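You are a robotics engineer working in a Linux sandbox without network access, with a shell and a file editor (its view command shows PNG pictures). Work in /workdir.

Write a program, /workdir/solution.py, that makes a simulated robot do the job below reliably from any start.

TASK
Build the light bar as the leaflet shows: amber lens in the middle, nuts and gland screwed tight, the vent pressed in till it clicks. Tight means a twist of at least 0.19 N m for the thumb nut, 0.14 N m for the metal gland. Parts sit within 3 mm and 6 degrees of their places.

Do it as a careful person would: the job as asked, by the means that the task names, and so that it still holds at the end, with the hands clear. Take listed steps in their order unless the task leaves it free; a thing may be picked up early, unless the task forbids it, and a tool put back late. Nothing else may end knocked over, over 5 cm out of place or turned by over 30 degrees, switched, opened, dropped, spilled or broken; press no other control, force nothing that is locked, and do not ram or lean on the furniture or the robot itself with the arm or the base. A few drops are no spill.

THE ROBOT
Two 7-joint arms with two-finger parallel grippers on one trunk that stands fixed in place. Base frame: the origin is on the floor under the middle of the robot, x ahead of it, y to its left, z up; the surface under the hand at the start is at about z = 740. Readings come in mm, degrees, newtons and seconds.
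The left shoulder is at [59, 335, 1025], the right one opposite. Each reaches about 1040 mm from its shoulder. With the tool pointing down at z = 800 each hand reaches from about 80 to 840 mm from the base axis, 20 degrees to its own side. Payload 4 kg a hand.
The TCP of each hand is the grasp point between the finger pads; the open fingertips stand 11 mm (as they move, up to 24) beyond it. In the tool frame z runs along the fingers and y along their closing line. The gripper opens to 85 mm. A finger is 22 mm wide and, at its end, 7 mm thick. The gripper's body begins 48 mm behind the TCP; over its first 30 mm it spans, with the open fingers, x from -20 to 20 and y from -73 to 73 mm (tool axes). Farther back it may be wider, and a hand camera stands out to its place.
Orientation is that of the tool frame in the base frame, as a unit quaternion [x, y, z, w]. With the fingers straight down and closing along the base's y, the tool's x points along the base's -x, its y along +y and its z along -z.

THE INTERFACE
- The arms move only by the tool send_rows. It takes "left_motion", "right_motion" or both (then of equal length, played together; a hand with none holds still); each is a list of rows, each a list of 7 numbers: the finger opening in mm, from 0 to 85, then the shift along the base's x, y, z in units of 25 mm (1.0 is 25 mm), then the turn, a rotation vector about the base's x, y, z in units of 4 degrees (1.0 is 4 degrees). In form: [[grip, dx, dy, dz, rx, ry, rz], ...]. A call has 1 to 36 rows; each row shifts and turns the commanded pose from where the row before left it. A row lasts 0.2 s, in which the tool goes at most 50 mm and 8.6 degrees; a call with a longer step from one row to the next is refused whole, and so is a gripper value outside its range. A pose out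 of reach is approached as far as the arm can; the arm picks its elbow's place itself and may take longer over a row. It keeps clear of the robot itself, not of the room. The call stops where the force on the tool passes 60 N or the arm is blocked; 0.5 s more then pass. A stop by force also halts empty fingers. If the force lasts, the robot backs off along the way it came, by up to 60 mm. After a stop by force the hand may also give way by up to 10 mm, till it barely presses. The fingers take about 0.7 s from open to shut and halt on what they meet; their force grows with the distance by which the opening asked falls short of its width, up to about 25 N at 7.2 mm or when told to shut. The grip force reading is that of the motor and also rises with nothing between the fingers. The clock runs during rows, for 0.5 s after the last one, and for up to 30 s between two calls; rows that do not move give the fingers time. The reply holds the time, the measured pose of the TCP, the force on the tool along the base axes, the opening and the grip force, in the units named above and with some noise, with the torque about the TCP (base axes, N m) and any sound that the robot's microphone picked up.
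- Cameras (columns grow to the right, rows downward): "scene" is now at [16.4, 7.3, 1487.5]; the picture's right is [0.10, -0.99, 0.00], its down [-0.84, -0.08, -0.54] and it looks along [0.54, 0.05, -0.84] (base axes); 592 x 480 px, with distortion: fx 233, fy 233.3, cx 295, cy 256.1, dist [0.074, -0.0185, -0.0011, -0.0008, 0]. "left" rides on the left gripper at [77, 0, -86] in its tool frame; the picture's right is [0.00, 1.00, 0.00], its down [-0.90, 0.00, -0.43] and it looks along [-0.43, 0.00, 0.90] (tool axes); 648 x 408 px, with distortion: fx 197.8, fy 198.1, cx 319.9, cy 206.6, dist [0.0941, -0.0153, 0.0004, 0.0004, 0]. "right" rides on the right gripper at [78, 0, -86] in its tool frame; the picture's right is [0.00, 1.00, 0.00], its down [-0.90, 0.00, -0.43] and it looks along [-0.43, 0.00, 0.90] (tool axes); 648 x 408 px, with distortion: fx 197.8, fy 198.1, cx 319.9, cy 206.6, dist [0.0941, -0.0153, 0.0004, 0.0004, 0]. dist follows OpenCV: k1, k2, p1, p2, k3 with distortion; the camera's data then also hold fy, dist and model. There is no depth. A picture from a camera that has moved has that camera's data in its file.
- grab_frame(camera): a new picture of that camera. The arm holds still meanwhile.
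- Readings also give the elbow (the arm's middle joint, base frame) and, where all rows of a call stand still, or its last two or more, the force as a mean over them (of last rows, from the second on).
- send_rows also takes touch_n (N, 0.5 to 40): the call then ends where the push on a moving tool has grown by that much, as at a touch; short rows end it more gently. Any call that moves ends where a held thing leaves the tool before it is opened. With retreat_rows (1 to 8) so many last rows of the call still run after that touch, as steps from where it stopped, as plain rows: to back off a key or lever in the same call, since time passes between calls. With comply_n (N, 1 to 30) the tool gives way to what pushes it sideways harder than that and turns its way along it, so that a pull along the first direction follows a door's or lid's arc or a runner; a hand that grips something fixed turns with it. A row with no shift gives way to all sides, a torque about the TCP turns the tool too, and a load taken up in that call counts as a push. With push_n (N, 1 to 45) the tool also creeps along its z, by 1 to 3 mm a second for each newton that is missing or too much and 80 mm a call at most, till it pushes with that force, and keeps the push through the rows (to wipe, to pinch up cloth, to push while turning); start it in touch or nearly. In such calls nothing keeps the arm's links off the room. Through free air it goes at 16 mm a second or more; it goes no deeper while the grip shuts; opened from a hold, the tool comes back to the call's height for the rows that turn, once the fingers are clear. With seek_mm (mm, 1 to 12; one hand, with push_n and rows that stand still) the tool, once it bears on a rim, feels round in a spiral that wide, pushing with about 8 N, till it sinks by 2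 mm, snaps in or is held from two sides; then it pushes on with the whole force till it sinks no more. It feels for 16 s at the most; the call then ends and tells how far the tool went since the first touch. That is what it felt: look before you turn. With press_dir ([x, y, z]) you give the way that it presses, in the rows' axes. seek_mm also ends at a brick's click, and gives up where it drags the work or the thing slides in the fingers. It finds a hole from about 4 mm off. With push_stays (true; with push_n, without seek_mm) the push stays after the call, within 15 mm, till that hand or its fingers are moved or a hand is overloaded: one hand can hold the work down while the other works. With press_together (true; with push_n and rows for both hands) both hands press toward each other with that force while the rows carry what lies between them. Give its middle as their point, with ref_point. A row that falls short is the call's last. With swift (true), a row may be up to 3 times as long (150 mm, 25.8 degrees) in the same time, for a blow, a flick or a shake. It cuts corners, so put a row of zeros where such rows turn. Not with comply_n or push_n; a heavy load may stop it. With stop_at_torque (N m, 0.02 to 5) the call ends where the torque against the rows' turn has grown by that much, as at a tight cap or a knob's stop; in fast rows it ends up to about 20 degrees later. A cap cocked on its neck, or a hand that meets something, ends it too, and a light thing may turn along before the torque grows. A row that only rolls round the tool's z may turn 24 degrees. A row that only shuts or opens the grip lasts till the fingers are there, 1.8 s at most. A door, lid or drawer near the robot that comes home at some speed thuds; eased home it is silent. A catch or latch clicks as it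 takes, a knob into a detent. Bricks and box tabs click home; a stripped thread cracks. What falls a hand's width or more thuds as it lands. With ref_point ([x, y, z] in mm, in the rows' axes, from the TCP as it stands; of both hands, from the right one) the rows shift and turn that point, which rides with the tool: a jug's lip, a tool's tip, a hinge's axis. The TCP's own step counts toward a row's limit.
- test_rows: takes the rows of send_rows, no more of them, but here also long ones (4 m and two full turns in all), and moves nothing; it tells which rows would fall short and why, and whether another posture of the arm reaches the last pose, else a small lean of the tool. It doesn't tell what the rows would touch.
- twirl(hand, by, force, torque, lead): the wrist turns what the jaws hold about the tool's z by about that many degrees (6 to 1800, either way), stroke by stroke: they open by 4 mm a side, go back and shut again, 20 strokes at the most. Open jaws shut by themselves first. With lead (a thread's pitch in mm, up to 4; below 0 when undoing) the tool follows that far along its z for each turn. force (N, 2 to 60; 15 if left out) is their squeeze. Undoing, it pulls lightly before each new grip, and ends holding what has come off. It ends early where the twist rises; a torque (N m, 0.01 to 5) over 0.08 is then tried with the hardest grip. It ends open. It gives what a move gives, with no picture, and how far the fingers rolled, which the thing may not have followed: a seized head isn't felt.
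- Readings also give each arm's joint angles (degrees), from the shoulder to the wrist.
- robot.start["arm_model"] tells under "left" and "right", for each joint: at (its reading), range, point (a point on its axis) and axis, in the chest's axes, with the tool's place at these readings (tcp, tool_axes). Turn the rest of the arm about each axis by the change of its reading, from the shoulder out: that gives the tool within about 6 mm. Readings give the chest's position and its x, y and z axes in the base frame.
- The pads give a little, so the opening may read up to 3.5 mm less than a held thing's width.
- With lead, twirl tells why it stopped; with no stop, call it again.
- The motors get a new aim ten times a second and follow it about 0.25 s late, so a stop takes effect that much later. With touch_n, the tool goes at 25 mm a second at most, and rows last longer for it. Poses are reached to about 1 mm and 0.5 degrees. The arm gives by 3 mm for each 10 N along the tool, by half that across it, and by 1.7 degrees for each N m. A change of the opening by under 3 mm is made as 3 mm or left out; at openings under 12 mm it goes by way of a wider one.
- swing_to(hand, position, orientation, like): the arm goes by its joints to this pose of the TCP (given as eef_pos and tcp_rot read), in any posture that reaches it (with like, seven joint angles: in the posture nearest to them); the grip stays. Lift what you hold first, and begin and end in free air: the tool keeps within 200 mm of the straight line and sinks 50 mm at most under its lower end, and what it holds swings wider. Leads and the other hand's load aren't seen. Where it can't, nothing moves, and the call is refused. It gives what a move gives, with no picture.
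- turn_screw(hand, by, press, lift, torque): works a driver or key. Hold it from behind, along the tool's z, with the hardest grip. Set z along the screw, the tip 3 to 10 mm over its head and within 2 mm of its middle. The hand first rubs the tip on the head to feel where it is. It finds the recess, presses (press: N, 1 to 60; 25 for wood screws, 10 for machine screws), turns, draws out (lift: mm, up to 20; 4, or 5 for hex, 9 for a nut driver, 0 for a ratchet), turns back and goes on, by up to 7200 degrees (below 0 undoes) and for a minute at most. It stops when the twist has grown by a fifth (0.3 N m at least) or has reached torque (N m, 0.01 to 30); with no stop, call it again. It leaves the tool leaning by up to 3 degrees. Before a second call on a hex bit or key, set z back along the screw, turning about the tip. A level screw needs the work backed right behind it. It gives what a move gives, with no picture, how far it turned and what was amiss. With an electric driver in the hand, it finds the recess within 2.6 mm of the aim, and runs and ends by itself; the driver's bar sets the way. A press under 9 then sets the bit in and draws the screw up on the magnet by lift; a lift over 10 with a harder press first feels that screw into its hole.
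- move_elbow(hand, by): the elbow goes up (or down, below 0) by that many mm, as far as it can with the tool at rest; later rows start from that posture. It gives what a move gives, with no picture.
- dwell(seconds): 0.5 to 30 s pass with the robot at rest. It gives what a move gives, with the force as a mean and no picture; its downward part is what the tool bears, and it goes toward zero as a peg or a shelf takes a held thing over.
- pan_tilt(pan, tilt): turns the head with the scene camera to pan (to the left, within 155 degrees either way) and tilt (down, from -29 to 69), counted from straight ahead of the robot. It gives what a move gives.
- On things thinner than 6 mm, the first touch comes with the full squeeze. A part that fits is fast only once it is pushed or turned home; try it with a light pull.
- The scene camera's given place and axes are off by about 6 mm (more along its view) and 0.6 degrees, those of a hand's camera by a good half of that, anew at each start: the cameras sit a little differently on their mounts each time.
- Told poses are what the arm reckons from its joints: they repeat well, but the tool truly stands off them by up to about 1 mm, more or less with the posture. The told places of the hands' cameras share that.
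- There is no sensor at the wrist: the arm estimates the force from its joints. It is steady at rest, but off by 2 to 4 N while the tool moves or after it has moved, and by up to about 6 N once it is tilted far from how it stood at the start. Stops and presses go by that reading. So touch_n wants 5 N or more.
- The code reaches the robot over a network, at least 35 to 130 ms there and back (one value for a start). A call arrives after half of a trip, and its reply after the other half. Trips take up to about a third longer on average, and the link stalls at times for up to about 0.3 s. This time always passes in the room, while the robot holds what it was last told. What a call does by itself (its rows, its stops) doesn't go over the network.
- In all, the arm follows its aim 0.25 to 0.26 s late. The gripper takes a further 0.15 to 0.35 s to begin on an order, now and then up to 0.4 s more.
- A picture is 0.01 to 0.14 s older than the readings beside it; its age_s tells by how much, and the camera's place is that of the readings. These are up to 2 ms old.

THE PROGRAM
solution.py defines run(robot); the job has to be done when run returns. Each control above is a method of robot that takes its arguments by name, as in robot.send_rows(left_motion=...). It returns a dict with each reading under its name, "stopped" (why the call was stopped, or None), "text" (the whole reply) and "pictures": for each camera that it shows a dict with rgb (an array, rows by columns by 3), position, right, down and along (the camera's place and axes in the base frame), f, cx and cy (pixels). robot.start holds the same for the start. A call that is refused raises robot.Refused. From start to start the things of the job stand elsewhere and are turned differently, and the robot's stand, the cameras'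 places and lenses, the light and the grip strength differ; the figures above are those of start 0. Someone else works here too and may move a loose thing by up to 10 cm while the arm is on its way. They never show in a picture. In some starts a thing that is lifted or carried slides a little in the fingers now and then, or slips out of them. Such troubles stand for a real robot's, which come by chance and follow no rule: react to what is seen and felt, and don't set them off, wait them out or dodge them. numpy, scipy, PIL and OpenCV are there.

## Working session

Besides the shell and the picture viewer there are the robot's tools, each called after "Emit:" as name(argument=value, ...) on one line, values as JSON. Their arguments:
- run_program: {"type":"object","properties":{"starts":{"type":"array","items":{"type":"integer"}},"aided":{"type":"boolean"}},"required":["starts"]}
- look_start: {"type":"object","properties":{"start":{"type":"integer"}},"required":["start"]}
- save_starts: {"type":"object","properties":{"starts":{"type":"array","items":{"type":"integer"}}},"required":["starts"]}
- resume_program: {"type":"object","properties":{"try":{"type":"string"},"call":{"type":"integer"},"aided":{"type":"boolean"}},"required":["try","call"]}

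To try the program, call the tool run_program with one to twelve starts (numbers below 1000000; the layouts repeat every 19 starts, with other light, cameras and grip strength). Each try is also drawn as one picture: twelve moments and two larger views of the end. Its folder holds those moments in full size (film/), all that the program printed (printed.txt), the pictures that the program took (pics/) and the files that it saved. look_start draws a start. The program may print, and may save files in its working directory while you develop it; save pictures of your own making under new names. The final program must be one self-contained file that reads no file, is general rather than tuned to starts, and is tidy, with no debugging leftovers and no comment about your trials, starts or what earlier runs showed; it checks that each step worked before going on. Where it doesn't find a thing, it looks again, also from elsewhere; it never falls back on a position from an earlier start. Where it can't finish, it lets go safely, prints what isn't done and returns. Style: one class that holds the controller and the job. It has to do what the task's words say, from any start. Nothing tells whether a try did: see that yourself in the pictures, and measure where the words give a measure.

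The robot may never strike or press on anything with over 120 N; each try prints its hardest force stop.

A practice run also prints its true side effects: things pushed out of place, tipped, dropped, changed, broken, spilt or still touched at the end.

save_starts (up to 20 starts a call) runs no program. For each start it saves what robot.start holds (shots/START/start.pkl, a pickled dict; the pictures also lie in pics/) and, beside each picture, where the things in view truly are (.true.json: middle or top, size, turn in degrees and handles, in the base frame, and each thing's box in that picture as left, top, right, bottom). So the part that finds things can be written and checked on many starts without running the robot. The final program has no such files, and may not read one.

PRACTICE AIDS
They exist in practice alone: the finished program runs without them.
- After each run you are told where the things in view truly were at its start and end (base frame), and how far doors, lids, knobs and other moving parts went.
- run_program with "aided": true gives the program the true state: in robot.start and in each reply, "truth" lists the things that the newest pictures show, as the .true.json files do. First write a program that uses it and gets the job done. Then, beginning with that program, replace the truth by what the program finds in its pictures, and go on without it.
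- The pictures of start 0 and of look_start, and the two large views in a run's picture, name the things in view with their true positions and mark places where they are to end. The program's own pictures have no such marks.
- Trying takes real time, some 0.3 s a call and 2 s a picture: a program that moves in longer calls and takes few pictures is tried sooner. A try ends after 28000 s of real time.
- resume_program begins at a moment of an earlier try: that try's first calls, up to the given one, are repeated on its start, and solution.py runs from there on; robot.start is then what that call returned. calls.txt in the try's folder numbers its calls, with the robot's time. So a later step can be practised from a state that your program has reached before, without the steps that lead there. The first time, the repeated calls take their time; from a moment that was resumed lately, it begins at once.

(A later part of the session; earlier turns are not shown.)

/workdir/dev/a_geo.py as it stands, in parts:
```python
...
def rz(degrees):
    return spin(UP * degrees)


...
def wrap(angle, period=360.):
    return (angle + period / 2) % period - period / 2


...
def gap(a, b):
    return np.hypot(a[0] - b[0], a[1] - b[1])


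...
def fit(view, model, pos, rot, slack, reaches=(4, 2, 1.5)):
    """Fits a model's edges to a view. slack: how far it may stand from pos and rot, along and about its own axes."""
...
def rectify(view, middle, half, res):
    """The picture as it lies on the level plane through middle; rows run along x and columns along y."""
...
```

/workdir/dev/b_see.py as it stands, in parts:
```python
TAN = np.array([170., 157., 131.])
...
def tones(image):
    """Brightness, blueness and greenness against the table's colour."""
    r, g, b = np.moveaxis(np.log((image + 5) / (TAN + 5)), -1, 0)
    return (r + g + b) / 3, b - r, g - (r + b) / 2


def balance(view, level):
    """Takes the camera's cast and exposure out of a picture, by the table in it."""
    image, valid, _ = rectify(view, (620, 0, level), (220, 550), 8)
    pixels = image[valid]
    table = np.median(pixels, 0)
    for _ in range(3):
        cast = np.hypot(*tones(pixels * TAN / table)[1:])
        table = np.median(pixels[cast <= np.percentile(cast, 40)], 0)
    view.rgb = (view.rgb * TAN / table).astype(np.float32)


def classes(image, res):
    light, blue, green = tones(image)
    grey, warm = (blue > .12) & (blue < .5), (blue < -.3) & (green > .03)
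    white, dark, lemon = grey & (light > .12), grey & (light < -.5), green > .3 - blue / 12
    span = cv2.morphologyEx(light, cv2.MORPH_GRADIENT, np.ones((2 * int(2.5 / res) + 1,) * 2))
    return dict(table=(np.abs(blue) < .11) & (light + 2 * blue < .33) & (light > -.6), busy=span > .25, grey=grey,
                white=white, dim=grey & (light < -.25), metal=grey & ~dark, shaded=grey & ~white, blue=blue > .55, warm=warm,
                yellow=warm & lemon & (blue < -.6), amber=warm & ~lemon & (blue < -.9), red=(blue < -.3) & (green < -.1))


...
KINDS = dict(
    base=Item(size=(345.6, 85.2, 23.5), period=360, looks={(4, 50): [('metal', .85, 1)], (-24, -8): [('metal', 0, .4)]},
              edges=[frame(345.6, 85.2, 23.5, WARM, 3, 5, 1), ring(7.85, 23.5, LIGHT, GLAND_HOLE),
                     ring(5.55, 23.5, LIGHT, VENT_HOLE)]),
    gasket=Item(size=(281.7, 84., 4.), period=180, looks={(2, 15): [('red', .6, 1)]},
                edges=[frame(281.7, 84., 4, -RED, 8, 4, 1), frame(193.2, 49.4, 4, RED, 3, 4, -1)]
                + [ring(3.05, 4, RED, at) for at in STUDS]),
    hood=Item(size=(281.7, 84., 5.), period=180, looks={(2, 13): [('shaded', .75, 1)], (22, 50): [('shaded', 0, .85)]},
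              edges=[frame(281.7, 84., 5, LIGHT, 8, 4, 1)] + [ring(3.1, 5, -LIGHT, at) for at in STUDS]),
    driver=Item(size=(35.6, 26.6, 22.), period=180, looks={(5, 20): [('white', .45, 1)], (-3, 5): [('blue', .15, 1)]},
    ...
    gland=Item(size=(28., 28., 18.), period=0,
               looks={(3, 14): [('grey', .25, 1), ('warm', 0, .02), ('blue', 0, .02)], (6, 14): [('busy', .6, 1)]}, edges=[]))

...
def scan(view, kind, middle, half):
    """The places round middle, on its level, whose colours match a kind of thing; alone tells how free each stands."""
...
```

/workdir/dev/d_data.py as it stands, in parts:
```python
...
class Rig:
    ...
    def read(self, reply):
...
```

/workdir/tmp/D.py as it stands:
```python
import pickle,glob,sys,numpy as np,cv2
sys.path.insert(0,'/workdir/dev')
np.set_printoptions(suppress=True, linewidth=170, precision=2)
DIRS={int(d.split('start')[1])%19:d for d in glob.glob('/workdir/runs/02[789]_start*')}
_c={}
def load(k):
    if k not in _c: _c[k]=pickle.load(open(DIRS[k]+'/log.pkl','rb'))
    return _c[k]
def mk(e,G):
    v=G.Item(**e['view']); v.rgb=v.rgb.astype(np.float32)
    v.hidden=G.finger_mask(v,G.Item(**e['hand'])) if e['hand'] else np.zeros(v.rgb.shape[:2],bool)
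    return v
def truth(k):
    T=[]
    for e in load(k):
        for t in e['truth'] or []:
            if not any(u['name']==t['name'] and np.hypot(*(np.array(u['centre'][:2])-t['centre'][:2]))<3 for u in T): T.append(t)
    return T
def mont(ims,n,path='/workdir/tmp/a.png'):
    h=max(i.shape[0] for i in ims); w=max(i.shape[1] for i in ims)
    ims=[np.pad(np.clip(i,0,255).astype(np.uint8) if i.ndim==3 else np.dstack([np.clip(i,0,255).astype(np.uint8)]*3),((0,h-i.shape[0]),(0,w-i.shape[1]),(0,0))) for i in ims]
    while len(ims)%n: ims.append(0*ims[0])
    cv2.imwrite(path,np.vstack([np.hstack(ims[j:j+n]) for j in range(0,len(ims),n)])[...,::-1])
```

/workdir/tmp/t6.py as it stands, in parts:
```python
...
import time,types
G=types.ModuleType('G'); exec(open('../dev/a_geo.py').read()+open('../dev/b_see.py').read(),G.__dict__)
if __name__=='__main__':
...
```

View /workdir/tmp/b.png

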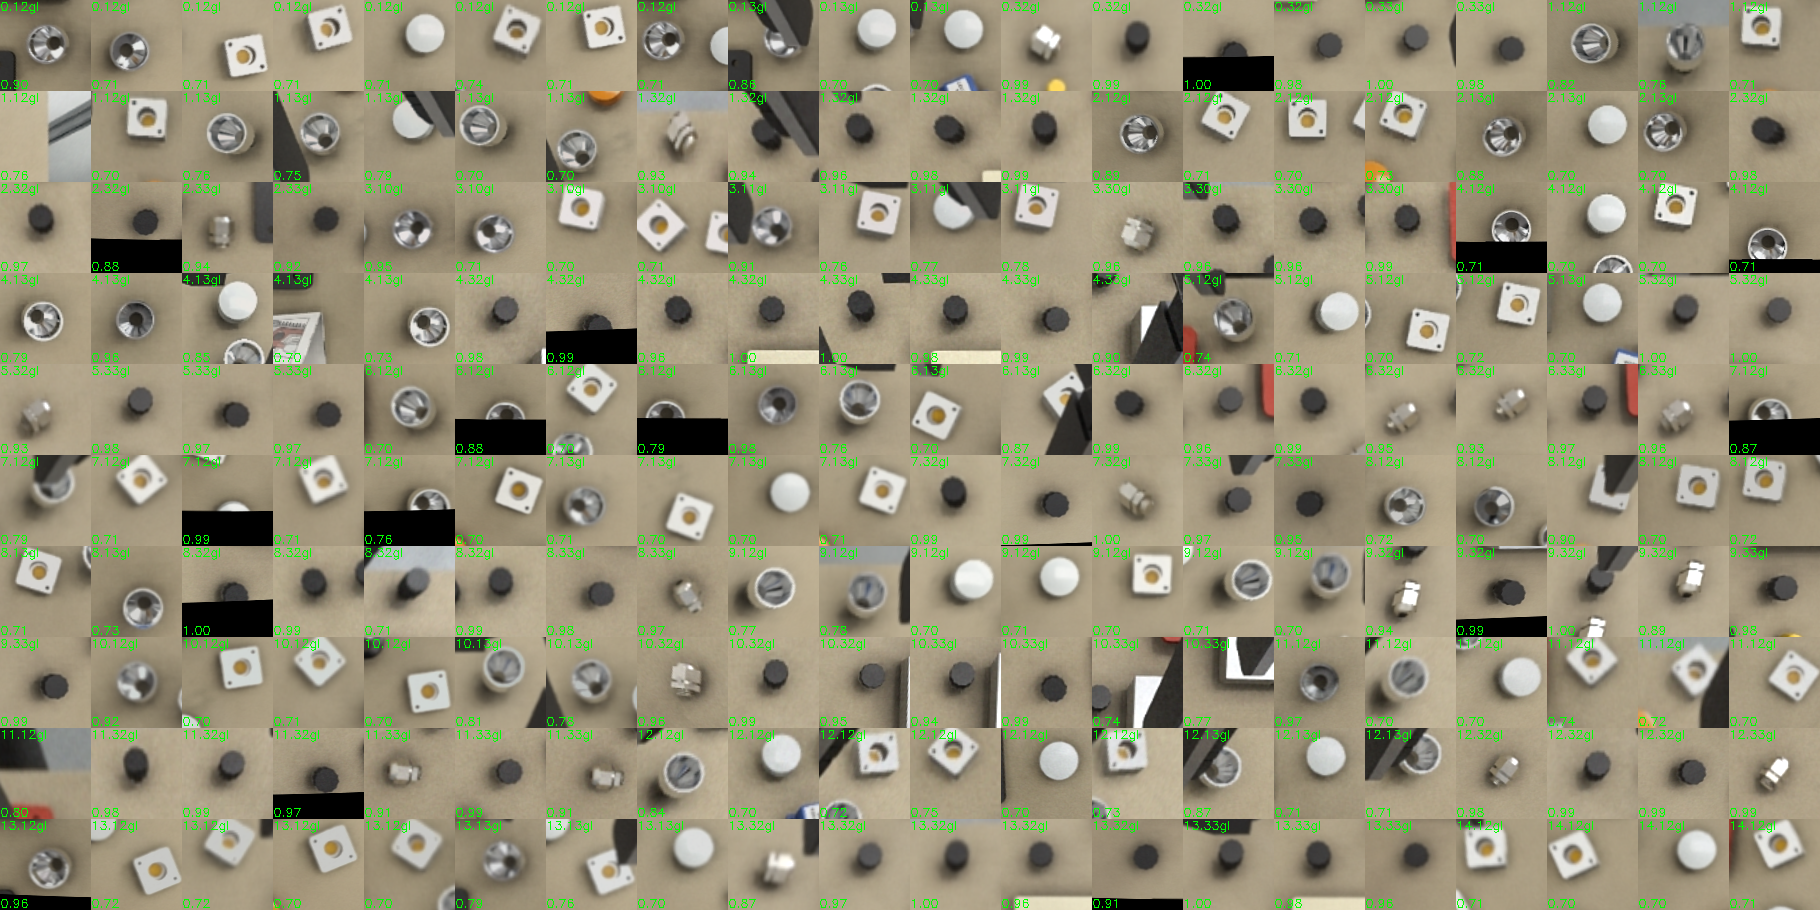

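```bash
cd /workdir && python3 - <<'E'
s=open('dev/b_see.py').read()
s=s.replace("""looks={(3, 14): [('grey', .25, 1), ('warm', 0, .02), ('blue', 0, .02)], (6, 14): [('busy', .6, 1)]}, edges=[]))""",
"""looks={(3, 14): [('metal', .15, 1), ('dim', 0, .25), ('warm', 0, .1)], (6, 14): [('busy', .6, 1)],
                      (-14, -7): [('grey', 0, .12)]}, edges=[]))""")
s+='''

def measure(view, thing, loose=6.):
    """The pose of a thing that was seen roughly, or None where its edges aren't there."""
    spec = KINDS[thing.kind]
    if spec.size[0] > 100:
        yaws, reaches = thing.yaw + np.arange(0, spec.period, 180), (9, 4, 2, 1.5)
    else:
        yaws, reaches = np.arange(0, spec.period, 22.5) if spec.period else [0], (4, 2.5, 1.5)
    fits = [fit(view, spec.edges, thing.pos, rz(yaw), (loose, loose, .5, 0, 0, 15 * bool(spec.period)), reaches) for yaw in yaws]
    best = max(fits, key=lambda each: each.share)
    return Item(kind=thing.kind, **vars(best))
'''
open('dev/b_see.py','w').write(s)
E
cd tmp && cat > t8.py <<'E'
from t6 import *
import collections
st=collections.defaultdict(list); tm=collections.defaultdict(float)
for k in range(19):
    L=load(k); T=L[0]['truth']; off={}
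    g=[t for t in T if 'gasket' in t['name']][0]
    for i,e in enumerate(L):
        kind=e['tag']
        if kind=='cal' and i not in(5,25): continue
        if kind=='cal': kind='gasket'
        if kind not in sys.argv[1].split(','): continue
        v=mk(e,G); G.balance(v,740); t0=time.time()
        big=kind in('base','hood','gasket')
        F=G.scan(v,kind,np.r_[v.pos[:2],752 if kind=='gasket' else e['hand']['table']],260 if big else 110)
        if not F: print(k,i,kind,'none'); continue
        f=min(F,key=lambda f:G.gap(f.pos,v.pos)); t1=time.time()
        m=G.measure(v,f); tm[kind]+=time.time()-t0
        t=min([t for t in T if kind in t['name']],key=lambda t:G.gap(t['centre'],m.pos))
        p=G.KINDS[kind].period
        r=[*(m.pos[:2]-t['centre'][:2]),G.wrap(m.yaw-t['yaw'],p) if p else 0,m.share,G.gap(f.pos,m.pos),f.alone,len(F)]
        if np.hypot(*r[:2])>2.6 or abs(r[2])>1.5 or m.share<.6: print(k,i,kind,np.array(r))
        st[kind].append(r)
for kind,a in st.items():
    a=np.array(a); print(kind,len(a),'mean',a.mean(0),'sd',a.std(0)[:3],'min share/alone',a.min(0)[[3,5]],'max d',a.max(0)[4],'t %.2f'%(tm[kind]/len(a)))
E
python3 t8.py base,hood,gasket,driver,module,cup,flood,amber,nut
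```

```text
0 5 gasket [ 3.53  3.66 -0.16  0.99  0.59  0.99  1.  ]
0 10 hood [ 1.28 54.02 -0.1   0.5   0.6   0.84  1.  ]
0 30 hood none
1 5 gasket [0.04 6.36 0.26 1.   1.68 0.97 1.  ]
1 10 hood none
1 25 gasket [-1.61 -2.92 -0.03  1.    7.65  1.    1.  ]
1 30 hood none
2 5 gasket [-3.41 -3.19 -0.25  0.98  1.17  0.98  1.  ]
2 25 gasket [ 2.24 -3.68 -0.37  1.    1.94  0.98  1.  ]
3 5 gasket [-2.44 14.21 -0.12  0.62  9.42  0.99  1.  ]
3 8 hood none
3 12 cup [-0.94 -0.29  0.    0.59  0.62  1.    3.  ]
3 14 cup [-0.64 -0.43  0.    0.54  0.4   1.    1.  ]
3 25 gasket [ 1.2  -5.32 -0.48  0.95  1.66  0.98  1.  ]
3 28 hood [ 35.05  -2.83 -17.82   0.26   1.81   0.54   1.  ]
4 25 gasket [-3.    1.27 -0.01  1.    0.7   0.95  1.  ]
5 5 gasket [ 5.35 -1.85  0.25  0.93  0.75  0.95  1.  ]
5 10 hood none
5 25 gasket [-6.69 -0.66  0.42  1.    3.47  0.98  1.  ]
5 30 hood none
6 5 gasket [-2.17  2.63  0.61  1.    1.    0.98  1.  ]
6 25 gasket [2.57 3.6  0.03 1.   0.52 0.96 1.  ]
6 30 hood none
7 5 gasket [ 0.2  -2.82  0.52  1.    0.79  0.97  1.  ]
7 15 cup [1.11 0.43 0.   0.56 0.79 1.   1.  ]
7 16 cup [1.4  0.27 0.   0.54 0.59 1.   1.  ]
8 5 gasket [-1.27 -3.55  0.25  1.    2.58  0.96  1.  ]
8 16 cup [-0.66 -1.41  0.    0.57  1.23  1.    1.  ]
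8 30 hood none
9 10 hood [ -71.5  -127.53  -39.94    0.14    4.11    0.38    1.  ]
9 14 cup [-0.44  1.27  0.    0.59  1.16  0.99  1.  ]
9 25 gasket [ 2.44 -2.86  0.1   0.99  1.51  0.97  1.  ]
9 30 hood none
10 5 gasket [1.88 2.96 0.03 1.   1.52 0.98 1.  ]
10 10 hood [  1.43 -20.28  -0.12   0.6    0.35   0.88   1.  ]
10 25 gasket [-2.74  1.99 -0.58  1.    1.33  0.97  1.  ]
11 5 gasket [ 3.97 -1.49  0.48  0.99  3.9   0.96  1.  ]
11 9 base none
11 14 cup [-0.43  0.64  0.    0.54  0.75  1.    1.  ]
11 16 cup [-0.6   0.73  0.    0.54  0.6   1.    2.  ]
12 9 base none
13 10 hood none
13 16 cup [0.28 0.3  0.   0.55 0.9  1.   1.  ]
13 25 gasket [-2.32 -2.25  0.46  1.    0.19  0.98  1.  ]
13 30 hood none
14 16 cup [-1.84  0.33  0.    0.59  0.78  1.    1.  ]
14 25 gasket [ 0.14  6.25 -0.65  1.    1.    1.    1.  ]
15 5 gasket [ 4.44 -0.69 -0.37  1.    1.03  0.99  1.  ]
15 10 hood none
15 30 hood [ 1.8  42.31 -0.21  0.6   2.03  0.89  1.  ]
16 10 hood none
16 25 gasket [ 4.43 -1.43 -0.12  0.99  1.65  0.94  1.  ]
16 30 hood [ 0.84 11.02 -0.37  0.57  1.86  0.89  1.  ]
17 25 gasket [-7.03  3.12 -0.01  0.99  0.88  0.98  1.  ]
18 5 gasket [3.54 1.43 0.56 1.   0.29 1.   1.  ]
18 10 hood [-1.78 43.2   0.64  0.57  2.94  0.89  1.  ]
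18 30 hood [-3.34 43.43  0.21  0.54  1.35  0.89  1.  ]
gasket 38 mean [0.12 0.38 0.03 0.98 1.86 0.98 1.  ] sd [2.78 3.51 0.35] min share/alone [0.62 0.94] max d 9.415150475237667 t 0.47
base 36 mean [ 0.01 -0.42  0.01  0.94  1.25  0.99  1.  ] sd [0.95 0.85 0.32] min share/alone [0.8 0.9] max d 3.8117957617314806 t 0.77
hood 25 mean [-1.48  1.74 -2.29  0.61  1.33  0.92  1.04] sd [15.9  31.75  8.45] min share/alone [0.14 0.38] max d 4.106118930235304 t 0.65
cup 57 mean [-0.02  0.02  0.    0.67  0.87  0.99  1.63] sd [0.82 0.74 0.  ] min share/alone [0.54 0.53] max d 3.0054400769038567 t 0.05
module 19 mean [-0.07 -0.18 -0.02  0.98  0.73  0.96  1.58] sd [0.75 0.73 0.32] min share/alone [0.91 0.95] max d 1.359177853002284 t 0.30
flood 19 mean [ 0.04 -0.13  0.    1.    0.63  0.99  1.26] sd [0.85 0.68 0.  ] min share/alone [1.   0.94] max d 3.806457922683726 t 0.04
amber 19 mean [ 0.09 -0.    0.    0.98  2.01  1.    1.  ] sd [0.95 0.84 0.  ] min share/alone [0.91 1.  ] max d 2.528300530029824 t 0.03
driver 19 mean [-0.08 -0.11  0.03  0.98  0.62  0.93  1.  ] sd [0.67 0.82 0.28] min share/alone [0.97 0.79] max d 1.2321611851352323 t 0.20
nut 19 mean [-0.03 -0.28  0.    0.89  0.2   1.    1.63] sd [1.08 0.98 0.  ] min share/alone [0.67 1.  ] max d 0.5427832422901285 t 0.04
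```

```bash
cd /workdir/tmp && cat > t9.py <<'E'
from t6 import *
ims=[]
for a in sys.argv[1:]:
    k,i=map(int,a.split('.')); e=load(k)[i]; v=mk(e,G); G.balance(v,740)
    t=[t for t in load(k)[0]['truth'] if e['tag'] in t['name']][0]
    im,ok,P=G.rectify(v,np.array([*t['centre'][:2],745 if e['tag']=='hood' else 763.5]),(75,200),.85)
    M=G.classes(im,.85); c=np.dstack([M['table']*150+M['white']*250,M['table']*120+M['metal']*150,M['grey']*200])*(.5+.5*ok[...,None])
    cv2.putText(im,a,(0,15),0,.6,(0,255,0),2); ims+=[im,c]
mont(ims,4)
E
python3 t9.py 0.10 0.30 1.10 3.28 5.10 9.10 13.30 16.10 18.10 4.10 11.9 12.9
```

```text
(no output)
```

View /workdir/tmp/a.png

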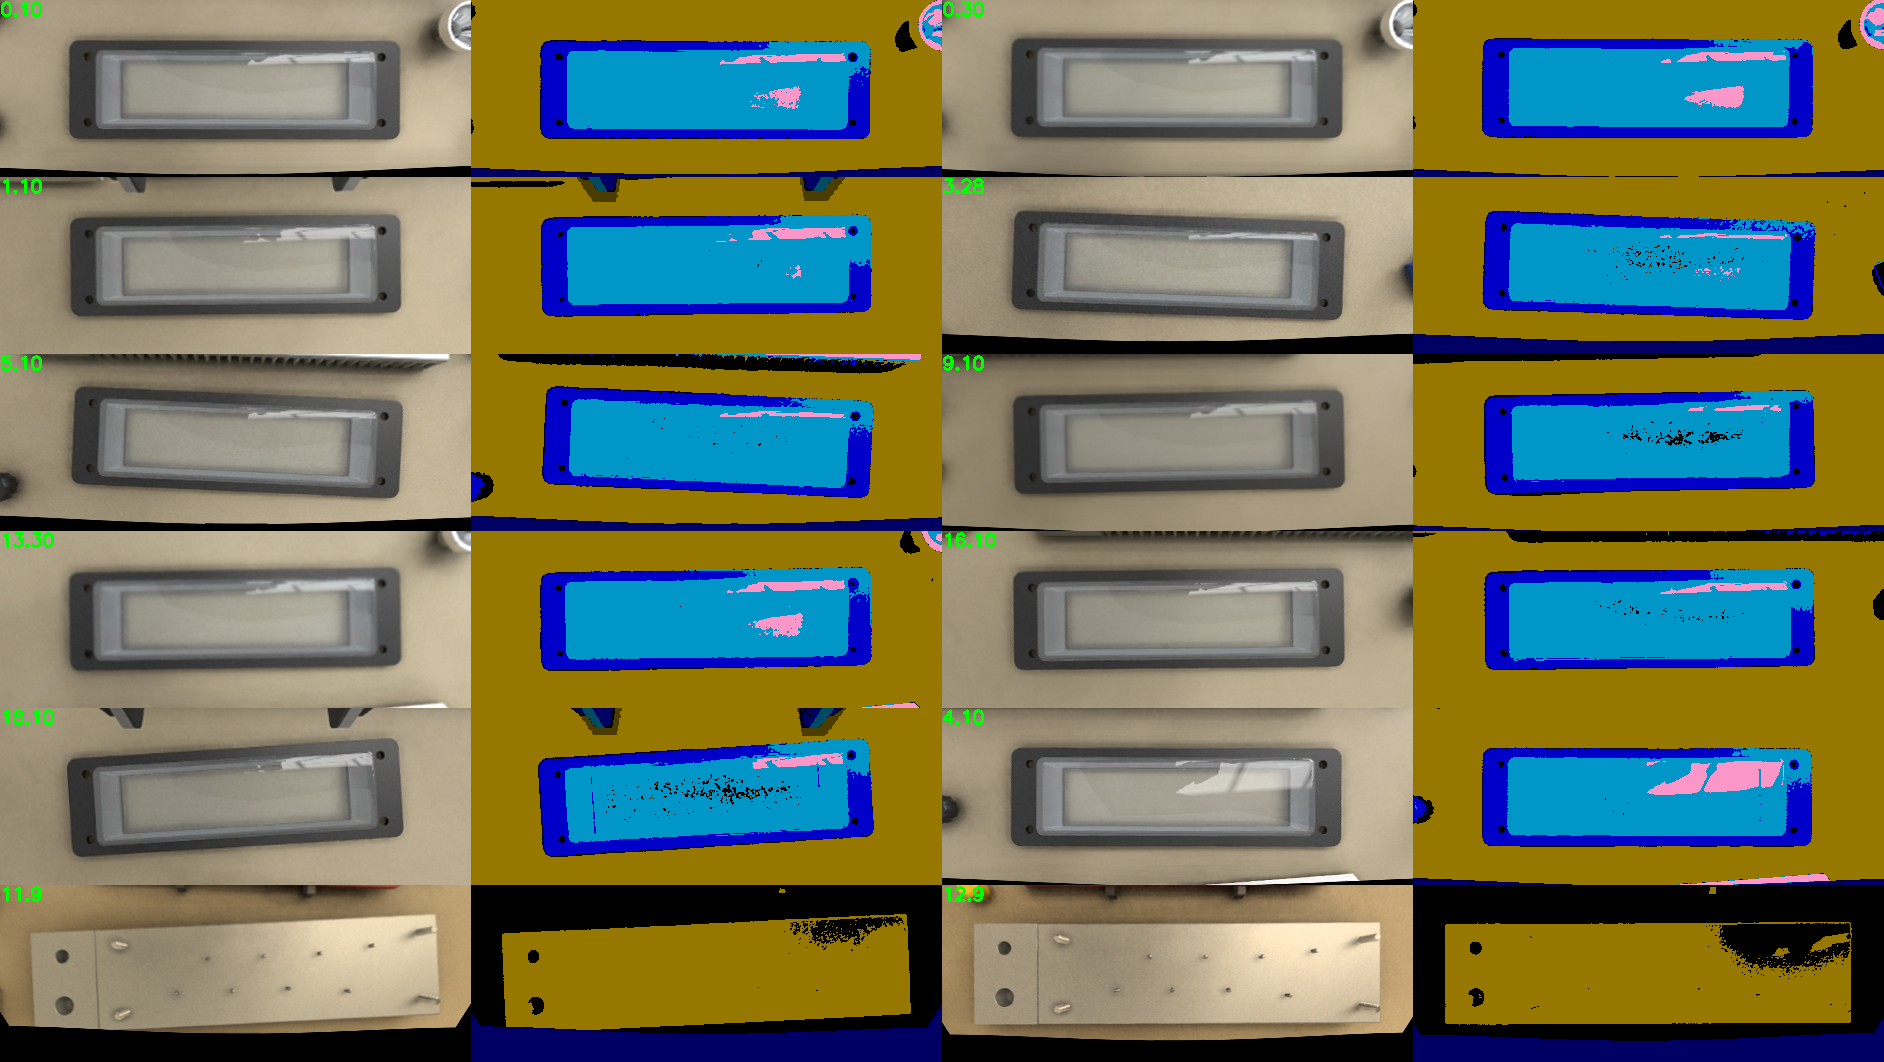

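```bash
cd /workdir && python3 - <<'E'
s=open('dev/b_see.py').read()
i=s.index("def balance"); j=s.index("def classes")
s=s[:i]+'''def balance(view, level):
    """Takes the camera's cast and exposure out of a picture by the table, the warmest wide area in it."""
    image, valid, _ = rectify(view, (620, 0, level), (220, 550), 6)
    pixels = image[valid]
    _, blue, green = tones(pixels)
    plain = np.abs(green - np.median(green)) < .12
    cast = np.percentile(blue[plain], 20)
    for _ in range(4):
        table = plain & (np.abs(blue - cast) < .08)
        cast = np.median(blue[table])
    view.rgb = (view.rgb * TAN / np.median(pixels[table], 0)).astype(np.float32)


'''+s[j:]
s=s.replace("looks={(2, 13): [('shaded', .75, 1)], (22, 50): [('shaded', 0, .85)]},","looks={(1, 8): [('dim', .6, 1)], (22, 50): [('dim', 0, .5)]},")
s=s.replace("white=white, dim=grey & (light < -.25), metal=grey & ~dark, shaded=grey & ~white,","white=white, dim=grey & (light < -.25), metal=grey & ~dark,")
open('dev/b_see.py','w').write(s)
E
cd tmp && python3 t8.py base,hood; cat > t10.py <<'E'
from t6 import *
for k in range(0,19,3):
    a=[]
    for e in load(k)[1:]:
        v=mk(e,G); o=v.rgb[200,300].copy()+1e-3; v.rgb+=1e-3; G.balance(v,740); t=G.TAN*o/v.rgb[200,300]; a.append([e['cam']=='left',*G.tones(t)])
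    a=np.array(a)
    for s in (1,0): print(k,s,a[a[:,0]==s,1:].min(0),a[a[:,0]==s,1:].max(0),end=' ')
    print()
E
python3 t10.py
```

```text
base 38 mean [ 0.02 -0.4   0.01  0.94  1.2   0.99  1.  ] sd [0.93 0.83 0.32] min share/alone [0.79 0.95] max d 3.0337435211191677 t 0.78
hood 38 mean [ 0.13 -0.01 -0.01  0.67  1.03  1.    1.  ] sd [0.85 0.82 0.26] min share/alone [0.64 1.  ] max d 2.2265064623062663 t 0.66
0 1 [-0.3  -0.1  -0.01] [ 0.1  -0.05  0.01] 0 0 [-0.4  -0.06 -0.01] [ 0.01 -0.03 -0.  ] 
3 1 [-0.08 -0.    0.  ] [0.13 0.03 0.01] 3 0 [-0.3  -0.07  0.01] [-0.06 -0.04  0.02] 
6 1 [-0.05 -0.02 -0.01] [ 0.21  0.01 -0.  ] 6 0 [-0.16 -0.03  0.  ] [-0.   -0.    0.01] 
9 1 [-0.13 -0.01 -0.01] [0.11 0.03 0.01] 9 0 [-0.52 -0.03 -0.01] [-0.12 -0.01 -0.  ] 
12 1 [-0.38 -0.09 -0.01] [-0.06 -0.03  0.  ] 12 0 [-0.36 -0.05 -0.  ] [ 0.02 -0.02  0.01] 
15 1 [-0.18 -0.06 -0.  ] [ 0.15 -0.02  0.01] 15 0 [-0.31  0.04  0.  ] [0.18 0.06 0.01] 
18 1 [-0.09  0.01 -0.04] [ 0.16  0.05 -0.03] 18 0 [-0.32 -0.09 -0.  ] [ 0.05 -0.06  0.  ] 
```

```bash
cd /workdir && sed -i 's/ring(3.1, 5, -LIGHT, at)/ring(3.1, 5, LIGHT, at)/' dev/b_see.py && cat dev/old/exp.py | head -150; wc dev/old/*.py; grep -n "def " dev/old/core.py
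```

```text
import pickle
class X:
    def __init__(s,robot):
        s.r=robot; s.st=dict(robot.start); s.log=[]; s.last={"text":"left","stopped":None}
        s.opening={h:min(85.,s.st[h+'_grip_width']) for h in SHOULDER}
        s.aim={h:(s.pos(h),s.rot(h)) for h in SHOULDER}
        s.mount={'left':np.array([3.06,.56,-1.76,-.21,.32,.03]),'right':np.array([-.94,5.54,1.91,.17,.09,-.04])}
    def call(s,name,**k):
        o=getattr(s.r,name)(**k); s.st.update(o); s.last=o; return o
    def pos(s,h): return np.array(s.st[h+'_eef_pos'],float)
    def rot(s,h): return Rotation.from_quat(s.st[h+'_tcp_rot']).as_matrix()
    def az(s,h,p): return np.degrees(np.arctan2(p[1]-SHOULDER[h][1],p[0]-SHOULDER[h][0]))
    def sync(s,h): s.aim[h]=(s.pos(h),s.rot(h))
    def move(s,h,p=None,R=None,grip=None,step=40,ang=8,hold=0,gain=0,**k):
        if grip is not None: s.opening[h]=grip
        p0,R0=s.aim[h]
        p=p0 if p is None else np.array(p,float); R=R0 if R is None else R
        p0=p0+gain*(s.pos(h)-p0); R0=spin(gain*angles(s.rot(h)@R0.T))@R0
        dy=wrap(heading(R)-heading(R0))
        j=s.st[h+'_joint angles'][6]*(-1 if h=='left' else 1)+dy-(s.az(h,p)-s.az(h,p0))
        if abs(j)>185: dy-=360*np.sign(j)
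        w=angles(rz(-dy)@R@R0.T); d=p-p0
        n=int(max(1,np.ceil(np.linalg.norm(d)/step),np.ceil((np.linalg.norm(w)+abs(dy))/ang)))
        Rs=[rz(dy*i/n)@spin(w*i/n) for i in range(n+1)]
        g=float(s.opening[h])
        rows=[[g,*map(float,d/n/25),*map(float,angles(Rs[i+1]@Rs[i].T)/4)] for i in range(n)]+[[g,0,0,0,0,0,0]]*hold
        s.aim[h]=(p,R)
        for i in range(0,len(rows),36):
            o=s.call('send_rows',**{h+'_motion':rows[i:i+36]},**k)
            if o['stopped']:
                if 'as much as was asked' not in o['stopped']: print('STOP',o['stopped'])
                s.sync(h); break
        return o
    def err(s,h): return np.r_[s.pos(h)-s.aim[h][0],angles(s.rot(h)@s.aim[h][1].T)].round(2)
    def still(s,h,n=3,**k): return s.call('send_rows',**{h+'_motion':[[float(s.opening[h]),0,0,0,0,0,0]]*n},**k)
    def grip(s,h,g): s.opening[h]=g; return s.still(h,1)
    def look(s,h,tag=''):
        p=s.call('grab_frame',camera=h)['pictures'][h]
        u,_,vt=np.linalg.svd(np.array([p['right'],p['down'],p['along']]))
        v=Item(rgb=p['rgb'].astype(np.float32),pos=np.array(p['position']),rot=u@vt,f=p['f'],fy=p['fy'],cx=p['cx'],cy=p['cy'],dist=p['dist'],fingers=None)
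        v=remount(v,s.mount[h])
        s.log.append(dict(tag=tag,cam=h,view={**vars(v),'rgb':p['rgb']},st={k:x for k,x in s.st.items() if k not in('pictures','arm_model')}))
        return v
    def brief(s,h,tag=''):
        t=s.st; print(tag,t[h+'_eef_pos'],'F',t[h+'_force'],'T',t[h+'_wrist_torque'],'w',t[h+'_grip_width'],t[h+'_grip_force'],s.extra())
    def extra(s): return [l for l in s.last['text'].split('\n') if not l.startswith(('left','right','clock','chest','head','stopped in row'))] or ''
    def truth(s,name): return [t for t in s.st['truth'] if name in t['name']]
    def tr(s,name): print('   truth',[(t['centre'],t['yaw'],t['tilt']) for t in s.truth(name)])
    def dump(s): pickle.dump(s.log,open('log.pkl','wb'))
np.set_printoptions(suppress=True,linewidth=170,precision=2)
  163  1069  7580 dev/old/core.py
   43   112  2570 dev/old/e1.py
   20    55  1241 dev/old/e10.py
   26    71  1570 dev/old/e11.py
   24    84  1604 dev/old/e12.py
   18    55  1301 dev/old/e13.py
   23    74  1668 dev/old/e14.py
   32    89  2105 dev/old/e15.py
   48   164  4035 dev/old/e16.py
   44   125  2740 dev/old/e2.py
   22    54  1354 dev/old/e3.py
   33    84  2276 dev/old/e4.py
   47   133  3427 dev/old/e5.py
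   23    77  1786 dev/old/e6.py
   23    69  1619 dev/old/e7.py
   21    55  1315 dev/old/e8.py
   18    47  1118 dev/old/e9.py
   50   187  3222 dev/old/exp.py
  678  2604 42531 total
14:def turn(axis, degrees):
18:def rz(degrees):
22:def spin(vector):
26:def angles(matrix):
30:def wrap(angle, period=360.):
34:def tool(yaw, lean=0.):
39:def heading(rot):
43:def tip_reach(opening):
48:def project(view, points):
63:def remount(view, error):
68:def ring(radius, z, tint, at=(0, 0), count=None, wall=0):
75:def frame(length, width, z, tint, corner=3., step=2., wall=0, at=(0, 0)):
87:def find_edges(view, edge, pos, rot, reach, least=3.):
112:def misfit(found, pos, rot, view=None):
116:def fit(views, model, pos, rot, slack, reaches=(4, 2, 1.5), least=3.):
120:    def pose(x):
126:        def errors(x):
138:def rectify(view, middle, rot, size, res):
```

```bash
cd /workdir && cat dev/old/e16.py; cat dev/old/e7.py dev/old/e13.py; grep -l "hood" dev/old/e*.py
```

```text
def run(robot):
    b=X(robot); h='right'; T=739.1
    try:
        c=np.array([497.5,-238.5,T]); R=tool(0)
        b.move(h,c-77*R[:,0]+[0,0,110],R,hold=1); v=b.look(h,'above')
        f=fit([v],[ring(9.,20.,(-1,0,1),count=40)],c,np.eye(3),[5,5,.01,.01,.01,.01]); print('vent',f.pos,f.share)
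        g=f.pos+[0,0,11+24.6]; b.move(h,g+[0,0,30],grip=32); b.look(h,'pre'); b.move(h,g+[0,0,3],gain=1,touch_n=6); b.move(h,g,gain=.7); b.grip(h,6); b.brief(h,'grip')
        rel=b.rot(h).T@(f.pos-b.pos(h)); b.move(h,g+[0,0,80]); b.look(h,'held')
        B=np.array([540.68,14.66,763.0]); by=-91.6; R=tool(by)
        b.move(h,B+rz(by)@[146.7-77,-10,95],R,hold=1)
        v=b.look(h,'holes'); at=(146.7,-21.9,0)
        f=fit([v],[ring(5.55,0,(1,1,1),at[:2])],B,rz(by),[5,5,.01,.01,.01,.01]); print('hole',f.pos,f.share); tgt=f.pos+rz(by)@at
        b.move(h,tgt+[0,0,30]-R@rel,R); b.move(h,tgt+[0,0,6]-R@rel,R,gain=1,hold=1); b.look(h,'over'); f0=b.st[h+'_force'][2]
        for z in np.arange(4.5,-12,-1.5):
            b.move(h,tgt+[0,0,z]-R@rel,R,gain=.5 if z>0 else 0,hold=2)
            print('  z',round(z,1),b.err(h)[:3],b.st[h+'_force'],b.extra())
            if b.st[h+'_force'][2]-f0>6: break
        b.look(h,'down'); b.grip(h,32); b.look(h,'let go'); b.tr('vent')
        b.move(h,tgt+[0,0,55],R); b.grip(h,0); b.move(h,tgt+[0,0,46],R,gain=1)
        for z in np.arange(44.5,10,-1.5):
            b.move(h,tgt+[0,0,z],R,hold=2)
            print('  z',round(z,1),round(b.pos(h)[2]-tgt[2]-24.6,1),b.err(h)[:3],b.st[h+'_force'],b.extra())
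            if b.st[h+'_force'][2]>50: break
        b.move(h,tgt+[0,0,70],R); b.move(h,B+rz(by)@[146.7-40,-10,95],R,grip=38,hold=1); b.look(h,'pressed'); b.tr('vent'); b.tr('gland')
        g=np.array([449-.7,-248+.7,T+12]); u=np.array([np.cos(np.radians(57)),np.sin(np.radians(57)),0])
        R=tool(57+180,-30); cross=g-u*5.5; tips=cross+R[:,2]*5/np.cos(np.radians(30)); p=tips-R[:,2]*24.4
        b.move(h,p+[0,0,90],tool(57+180)); b.move(h,p-R[:,2]*50,R,grip=40,hold=1); b.move(h,p-R[:,2]*15,R,gain=1); b.move(h,p,R,touch_n=6); b.grip(h,12); b.move(h,p+[0,0,70])
        R2=tool(0,60); foot=np.array([660,-340,T]); p2=foot+[0,0,21.5]+R2@R.T@(p-cross)
        b.move(h,p2+[0,0,80],tool(0,0)); b.move(h,p2+[0,0,30],R2,hold=1); b.move(h,p2-[0,0,4],R2,touch_n=6); b.grip(h,40); b.move(h,b.pos(h)-R2[:,2]*40+[0,0,10])
        b.move(h,b.pos(h)+[0,0,50]); R=tool(0); b.move(h,foot-77*R[:,0]+[0,0,85],R,hold=1); v=b.look(h,'above'); b.tr('gland')
        c=np.array([660.5,-338.5,T])
        f=fit([v],[ring(4.,32.,(1,1,1))],c,np.eye(3),[5,5,.01,.01,.01,.01]); print('gland',f.pos,f.share)
        g=f.pos+[0,0,14+24.4]; b.move(h,g+[0,0,30],grip=40); b.move(h,g+[0,0,3],gain=1); b.move(h,g,gain=.7); b.grip(h,12); b.brief(h,'grip')
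        rel=b.rot(h).T@(f.pos-b.pos(h)); b.move(h,g+[0,0,80]); R=tool(by); rel[1]=0
        tgt=tgt+rz(by)@[1.5,42,0]
        b.move(h,tgt+[0,0,30]-R@rel,R); b.move(h,tgt+[0,0,6]-R@rel,R,gain=1,hold=1); b.look(h,'over'); f0=b.st[h+'_force'][2]
        for z in np.arange(4.5,-9,-1.5):
            b.move(h,tgt+[0,0,z]-R@rel,R,gain=.5 if z>0 else 0,hold=2)
            print('  z',round(z,1),b.err(h)[:3],b.st[h+'_force'],b.extra())
            if b.st[h+'_force'][2]-f0>5: break
        c=b.pos(h); b.grip(h,38); b.look(h,'let go'); b.tr('gland'); b.tr('base'); b.move(h,c,tool(by+60),gain=1)
        o=b.call('twirl',hand=h,by=1300,force=15,torque=.15,lead=1.5); print(b.extra(),b.st['clock']); b.sync(h); b.opening[h]=b.st[h+'_grip_width']; c0=b.pos(h); print(c,c0)
        for q in (.15,.2,.2,.3,.3,.4,.4,.6,.6,1,1):
            b.move(h,c0,tool(by+60),gain=1,ang=8)
            o=b.call('twirl',hand=h,by=60,force=15,torque=q,lead=1.5); ex=b.extra(); b.sync(h); b.opening[h]=b.st[h+'_grip_width']; y=heading(b.rot(h))
            b.look(h,'s')
            print(q,round(b.st['clock']),[(x['centre'],x['yaw']) for x in b.truth('gland')],'base',[(x['centre'],x['yaw']) for x in b.truth('base')],'w',b.st[h+'_grip_width'],round(y,1),ex)
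    finally: b.dump()
def run(robot):
    b=X(robot); h='right'; T=739.1
    B=np.array([540.68,14.66,763.0]); by=-91.6
    try:
        b.move(h,b.pos(h)+[0,0,70]); b.move(h,[600,-275,880],tool(0),grip=40); b.look(h)
        t=min(b.truth('nut'),key=lambda t:abs(t['centre'][0]-677)); c=np.array([*t['centre'][:2],T]); R=tool(0)
        b.move(h,c+[-77,0,130],R,grip=40); b.move(h,c+[-77,0,75],R,hold=1)
        f=fit([b.look(h,'nut above')],MODEL['nut'],c,np.eye(3),[5,5,.01,.01,.01,.01]); print('nut',f.pos,f.share)
        g=f.pos+[0,0,8+24.3]; b.move(h,g+[0,0,30]); b.move(h,g+[0,0,3],gain=1); b.move(h,g,gain=.7); b.grip(h,14); b.brief(h,'grip')
        rel=b.rot(h).T@(f.pos-b.pos(h)); b.move(h,g+[0,0,80])
        f=fit([b.look(h,'nut held')],MODEL['nut'],b.pos(h)+b.rot(h)@rel,np.eye(3),[5,5,.01,.01,.01,.01]); print('nut',rel,b.rot(h).T@(f.pos-b.pos(h)),f.share)
        rel=b.rot(h).T@(f.pos-b.pos(h))*[1,1,1]-[.5,0,0]
        tgt=B+rz(by)@[-31.2+124.85,-28,14.6]; R=tool(-90)
        b.move(h,tgt+[0,0,45]-R@rel,R); b.move(h,tgt+[0,0,6]-R@rel,R,gain=1,hold=1); b.look(h,'nut over'); f0=b.st[h+'_force'][2]
        for z in np.arange(4.5,-9,-1.5):
            b.move(h,tgt+[0,0,z]-R@rel,R,gain=.5 if z>0 else 0,hold=2)
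            print('  z',round(z,1),b.err(h),b.st[h+'_force'],b.extra())
            if b.st[h+'_force'][2]-f0>5: break
        b.look(h,'nut down'); b.tr('nut')
        for i in range(2):
            o=b.call('twirl',hand=h,by=720,force=15,torque=.25,lead=1.); b.brief(h,'twirl'); print(b.st[h+'_joint angles'],heading(b.rot(h)))
            b.look(h,'twirled'); b.tr('nut'); b.tr('base')
    finally: b.dump()
def run(robot):
    b=X(robot); h='right'; T=739.1
    try:
        g=np.array([449-.7,-248+.7,T+12]); u=np.array([np.cos(np.radians(57)),np.sin(np.radians(57)),0])
        R=tool(57+180)
        b.move(h,g-77*R[:,0]+[0,0,60],R,hold=1); b.look(h,'above')
        R=tool(57+180,-30)
        cross=g-u*5.5
        tips=cross+R[:,2]*5/np.cos(np.radians(30)); p=tips-R[:,2]*24.4
        b.move(h,p-R[:,2]*50,R,grip=40,hold=1); b.look(h,'lean'); b.move(h,p-R[:,2]*15,R,gain=1); b.move(h,p,R,touch_n=6); b.brief(h,'down'); print(b.err(h)); b.look(h,'down')
        b.grip(h,12); b.brief(h,'grip'); b.look(h,'grip'); b.tr('gland')
        b.move(h,p+[0,0,70]); b.look(h,'up'); b.tr('gland')
        R2=tool(-20,60); foot=np.array([450,-330,T]); p2=foot+[0,0,21.5]+R2@R.T@(p-cross)
        b.move(h,p2+[0,0,80],tool(-20,0)); b.move(h,p2+[0,0,30],R2,hold=1); b.look(h,'turned'); b.tr('gland'); b.brief(h,'turned'); print(b.err(h),b.st[h+'_joint angles'])
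        b.move(h,p2-[0,0,4],R2,touch_n=6); b.brief(h,'set'); print(b.pos(h)-p2); b.look(h,'set'); b.tr('gland')
        b.grip(h,40); b.move(h,b.pos(h)-R2[:,2]*40+[0,0,10]); b.look(h,'free'); b.tr('gland')
        b.move(h,b.pos(h)+[0,0,50]); R=tool(-20); b.move(h,foot-77*R[:,0]+[0,0,85],R,hold=1); b.look(h,'above'); b.tr('gland')
    finally: b.dump()
dev/old/e4.py
dev/old/e5.py
dev/old/e6.py
```

```bash
cd /workdir && cat dev/old/e5.py dev/old/e6.py | cut -c1-260; grep -h -i "hood\|gasket" runs/01[0-4]_start0/printed.txt | cut -c1-200 | head -20
```

```text
def run(robot):
    b=X(robot); h='left'; T=739.8; 
    B=np.array([541.34,13.12,763.4]); by=-91.66
    def place(h,kind,pos,rot,B,by,seat,width,top):
        rel=b.rot(h).T@(pos-b.pos(h)); relR=b.rot(h).T@rot
        tgt=B+rz(by)@[-31.2,0,seat]; R=rz(by)@relR.T
        b.move(h,tgt+[0,0,65]-R@rel,R); b.move(h,tgt+[0,0,top+5]-R@rel,R,gain=1,hold=1,step=15)
        f=fit([b.look(h,kind+' over')],MODEL[kind],b.pos(h)+b.rot(h)@rel,b.rot(h)@relR,[5,5,.01,.01,.01,3],least=2)
        print('over',f.pos,round(f.yaw,2),round(f.share,2),b.rot(h).T@(f.pos-b.pos(h)),rel,b.st[h+'_grip_width'])
        rel=b.rot(h).T@(f.pos-b.pos(h)); relR=b.rot(h).T@f.rot;  R=rz(by)@relR.T
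        f0=b.st[h+'_force'][2]
        for z in np.arange(top+3.5,-5,-1.5):
            b.move(h,tgt+[0,0,z]-R@rel,R,gain=.5 if z>top-1 else 0,hold=2)
            print('  z',round(z,1),b.err(h),b.st[h+'_force']) if b.st[h+'_force'][2]-f0>1.5 else 0
            if b.st[h+'_force'][2]-f0>6: break
        b.look(h,kind+' down')
        b.grip(h,min(85,width+10)); b.sync(h); b.move(h,b.pos(h)+[0,0,70],step=15); b.look(h,kind+' done'); b.tr(kind)
    try:
        b.move(h,[400,560,1000],tool(-90))
        h='right'; T=739.1
        b.move(h,[620,-30,900],tool(90),grip=85); b.look(h); 
        for k in range(2):
            t=b.truth('hood')[0]; c=np.array([*t['centre'][:2],T]); R=tool(t['yaw']+180)
            b.move(h,c+[0,0,90]+R[:,0]*28,R,hold=1); v=b.look(h,'hood above'); b.tr('hood')
        f=fit([v],MODEL['hood'],c,rz(t['yaw']),[5,5,.01,.01,.01,3],least=2); print(f.pos,f.yaw,f.share)
        R=tool(f.yaw+180); b.move(h,f.pos+[0,0,70]+R[:,0]*28,R,grip=72,hold=2); b.move(h,f.pos+[0,0,42]+R[:,0]*28,gain=.7,step=10,touch_n=8); b.brief(h,'down')
        b.grip(h,40); b.brief(h,'grip')
        f=fit([b.look(h,'hood held')],MODEL['hood'],f.pos,f.rot,[5,5,.01,.01,.01,3],least=2); print(f.pos,f.yaw,f.share)
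        p0=b.pos(h); b.move(h,p0+[0,0,95]); b.brief(h,'lift')
        f=fit([b.look(h,'hood lifted')],MODEL['hood'],f.pos+b.pos(h)-p0,f.rot,[5,5,3,3,3,3],least=2); print(f.pos,angles(rz(90)@f.rot),f.share); b.tr('hood')
        place(h,'hood',f.pos,rz(f.yaw),np.array([540.68,14.66,763.0]),-91.6,4,56,10.6)
        B=np.array([540.68,14.66,763.0]); by=-91.6
        t=min(b.truth('nut'),key=lambda t:abs(t['centre'][0]-618)); c=np.array([*t['centre'][:2],T]); R=tool(0)
        b.move(h,c+[-77,0,130],R,grip=40); b.move(h,c+[-77,0,75],R,hold=1)
        f=fit([b.look(h,'nut above')],MODEL['nut'],c,np.eye(3),[5,5,.01,.01,.01,.01]); print('nut',f.pos,f.share)
        g=f.pos+[0,0,8+24.3]; b.move(h,g+[0,0,30]); b.move(h,g+[0,0,3],gain=1); b.move(h,g,gain=.7); b.grip(h,14); b.brief(h,'grip')
        rel=b.rot(h).T@(f.pos-b.pos(h)); b.move(h,g+[0,0,80])
        f=fit([b.look(h,'nut held')],MODEL['nut'],b.pos(h)+b.rot(h)@rel,np.eye(3),[5,5,.01,.01,.01,.01]); print('nut',rel,b.rot(h).T@(f.pos-b.pos(h)),f.share)
        rel=b.rot(h).T@(f.pos-b.pos(h))
        tgt=B+rz(by)@[-31.2+124.85,-28,14.6]; R=tool(-90)
        b.move(h,tgt+[0,0,45]-R@rel,R); b.move(h,tgt+[0,0,6]-R@rel,R,gain=1,hold=1); b.look(h,'nut over'); f0=b.st[h+'_force'][2]
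        for z in np.arange(4.5,-9,-1.5):
            b.move(h,tgt+[0,0,z]-R@rel,R,gain=.5 if z>0 else 0,hold=2)
            print('  z',round(z,1),b.err(h),b.st[h+'_force'],b.extra())
            if b.st[h+'_force'][2]-f0>5: break
        b.look(h,'nut down'); b.tr('nut')
    finally: b.dump()
def run(robot):
    b=X(robot); h='right'; T=739.1
    B=np.array([540.68,14.66,763.0]); by=-91.6
    try:
        p=b.pos(h)-[0,0,70]; b.move(h,p+[0,0,1],step=15,grip=70); b.grip(h,45); b.move(h,p+[0,0,3]); b.move(h,p+[.3,2.3,3]); b.move(h,p+[.3,2.3,-14],step=1.5,touch_n=8); b.brief(h,'hood'); b.grip(h,70); b.move(h,p+[0,0,70]); b.look(h,'hood'); b.tr('hood')
        t=min(b.truth('nut'),key=lambda t:abs(t['centre'][0]-618)); c=np.array([*t['centre'][:2],T]); R=tool(0)
        b.move(h,c+[-77,0,130],R,grip=40); b.move(h,c+[-77,0,75],R,hold=1)
        f=fit([b.look(h,'nut above')],MODEL['nut'],c,np.eye(3),[5,5,.01,.01,.01,.01]); print('nut',f.pos,f.share)
        g=f.pos+[0,0,8+24.3]; b.move(h,g+[0,0,30]); b.move(h,g+[0,0,3],gain=1); b.move(h,g,gain=.7); b.grip(h,14); b.brief(h,'grip')
        rel=b.rot(h).T@(f.pos-b.pos(h)); b.move(h,g+[0,0,80])
        f=fit([b.look(h,'nut held')],MODEL['nut'],b.pos(h)+b.rot(h)@rel,np.eye(3),[5,5,.01,.01,.01,.01]); print('nut',rel,b.rot(h).T@(f.pos-b.pos(h)),f.share)
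        rel=b.rot(h).T@(f.pos-b.pos(h))*[1,1,1]-[.5,0,0]
        tgt=B+rz(by)@[-31.2+124.85,-28,14.6]; R=tool(-90)
        b.move(h,tgt+[0,0,45]-R@rel,R); b.move(h,tgt+[0,0,6]-R@rel,R,gain=1,hold=1); b.look(h,'nut over'); f0=b.st[h+'_force'][2]
        for z in np.arange(4.5,-9,-1.5):
            b.move(h,tgt+[0,0,z]-R@rel,R,gain=.5 if z>0 else 0,hold=2)
            print('  z',round(z,1),b.err(h),b.st[h+'_force'],b.extra())
            if b.st[h+'_force'][2]-f0>5: break
        b.look(h,'nut down'); b.tr('nut')
        for i in range(2):
            o=b.call('twirl',hand=h,by=720,force=15,torque=.25,lead=1.); b.brief(h,'twirl'); print(b.st[h+'_joint angles'],heading(b.rot(h)))
            b.look(h,'twirled'); b.tr('nut'); b.tr('base')
    finally: b.dump()
hood [542.1, 45.4, 806.0] F [-0.3, 0.3, 0.6] T [0.28, -0.35, -0.01] w 56.0 24.9 
```

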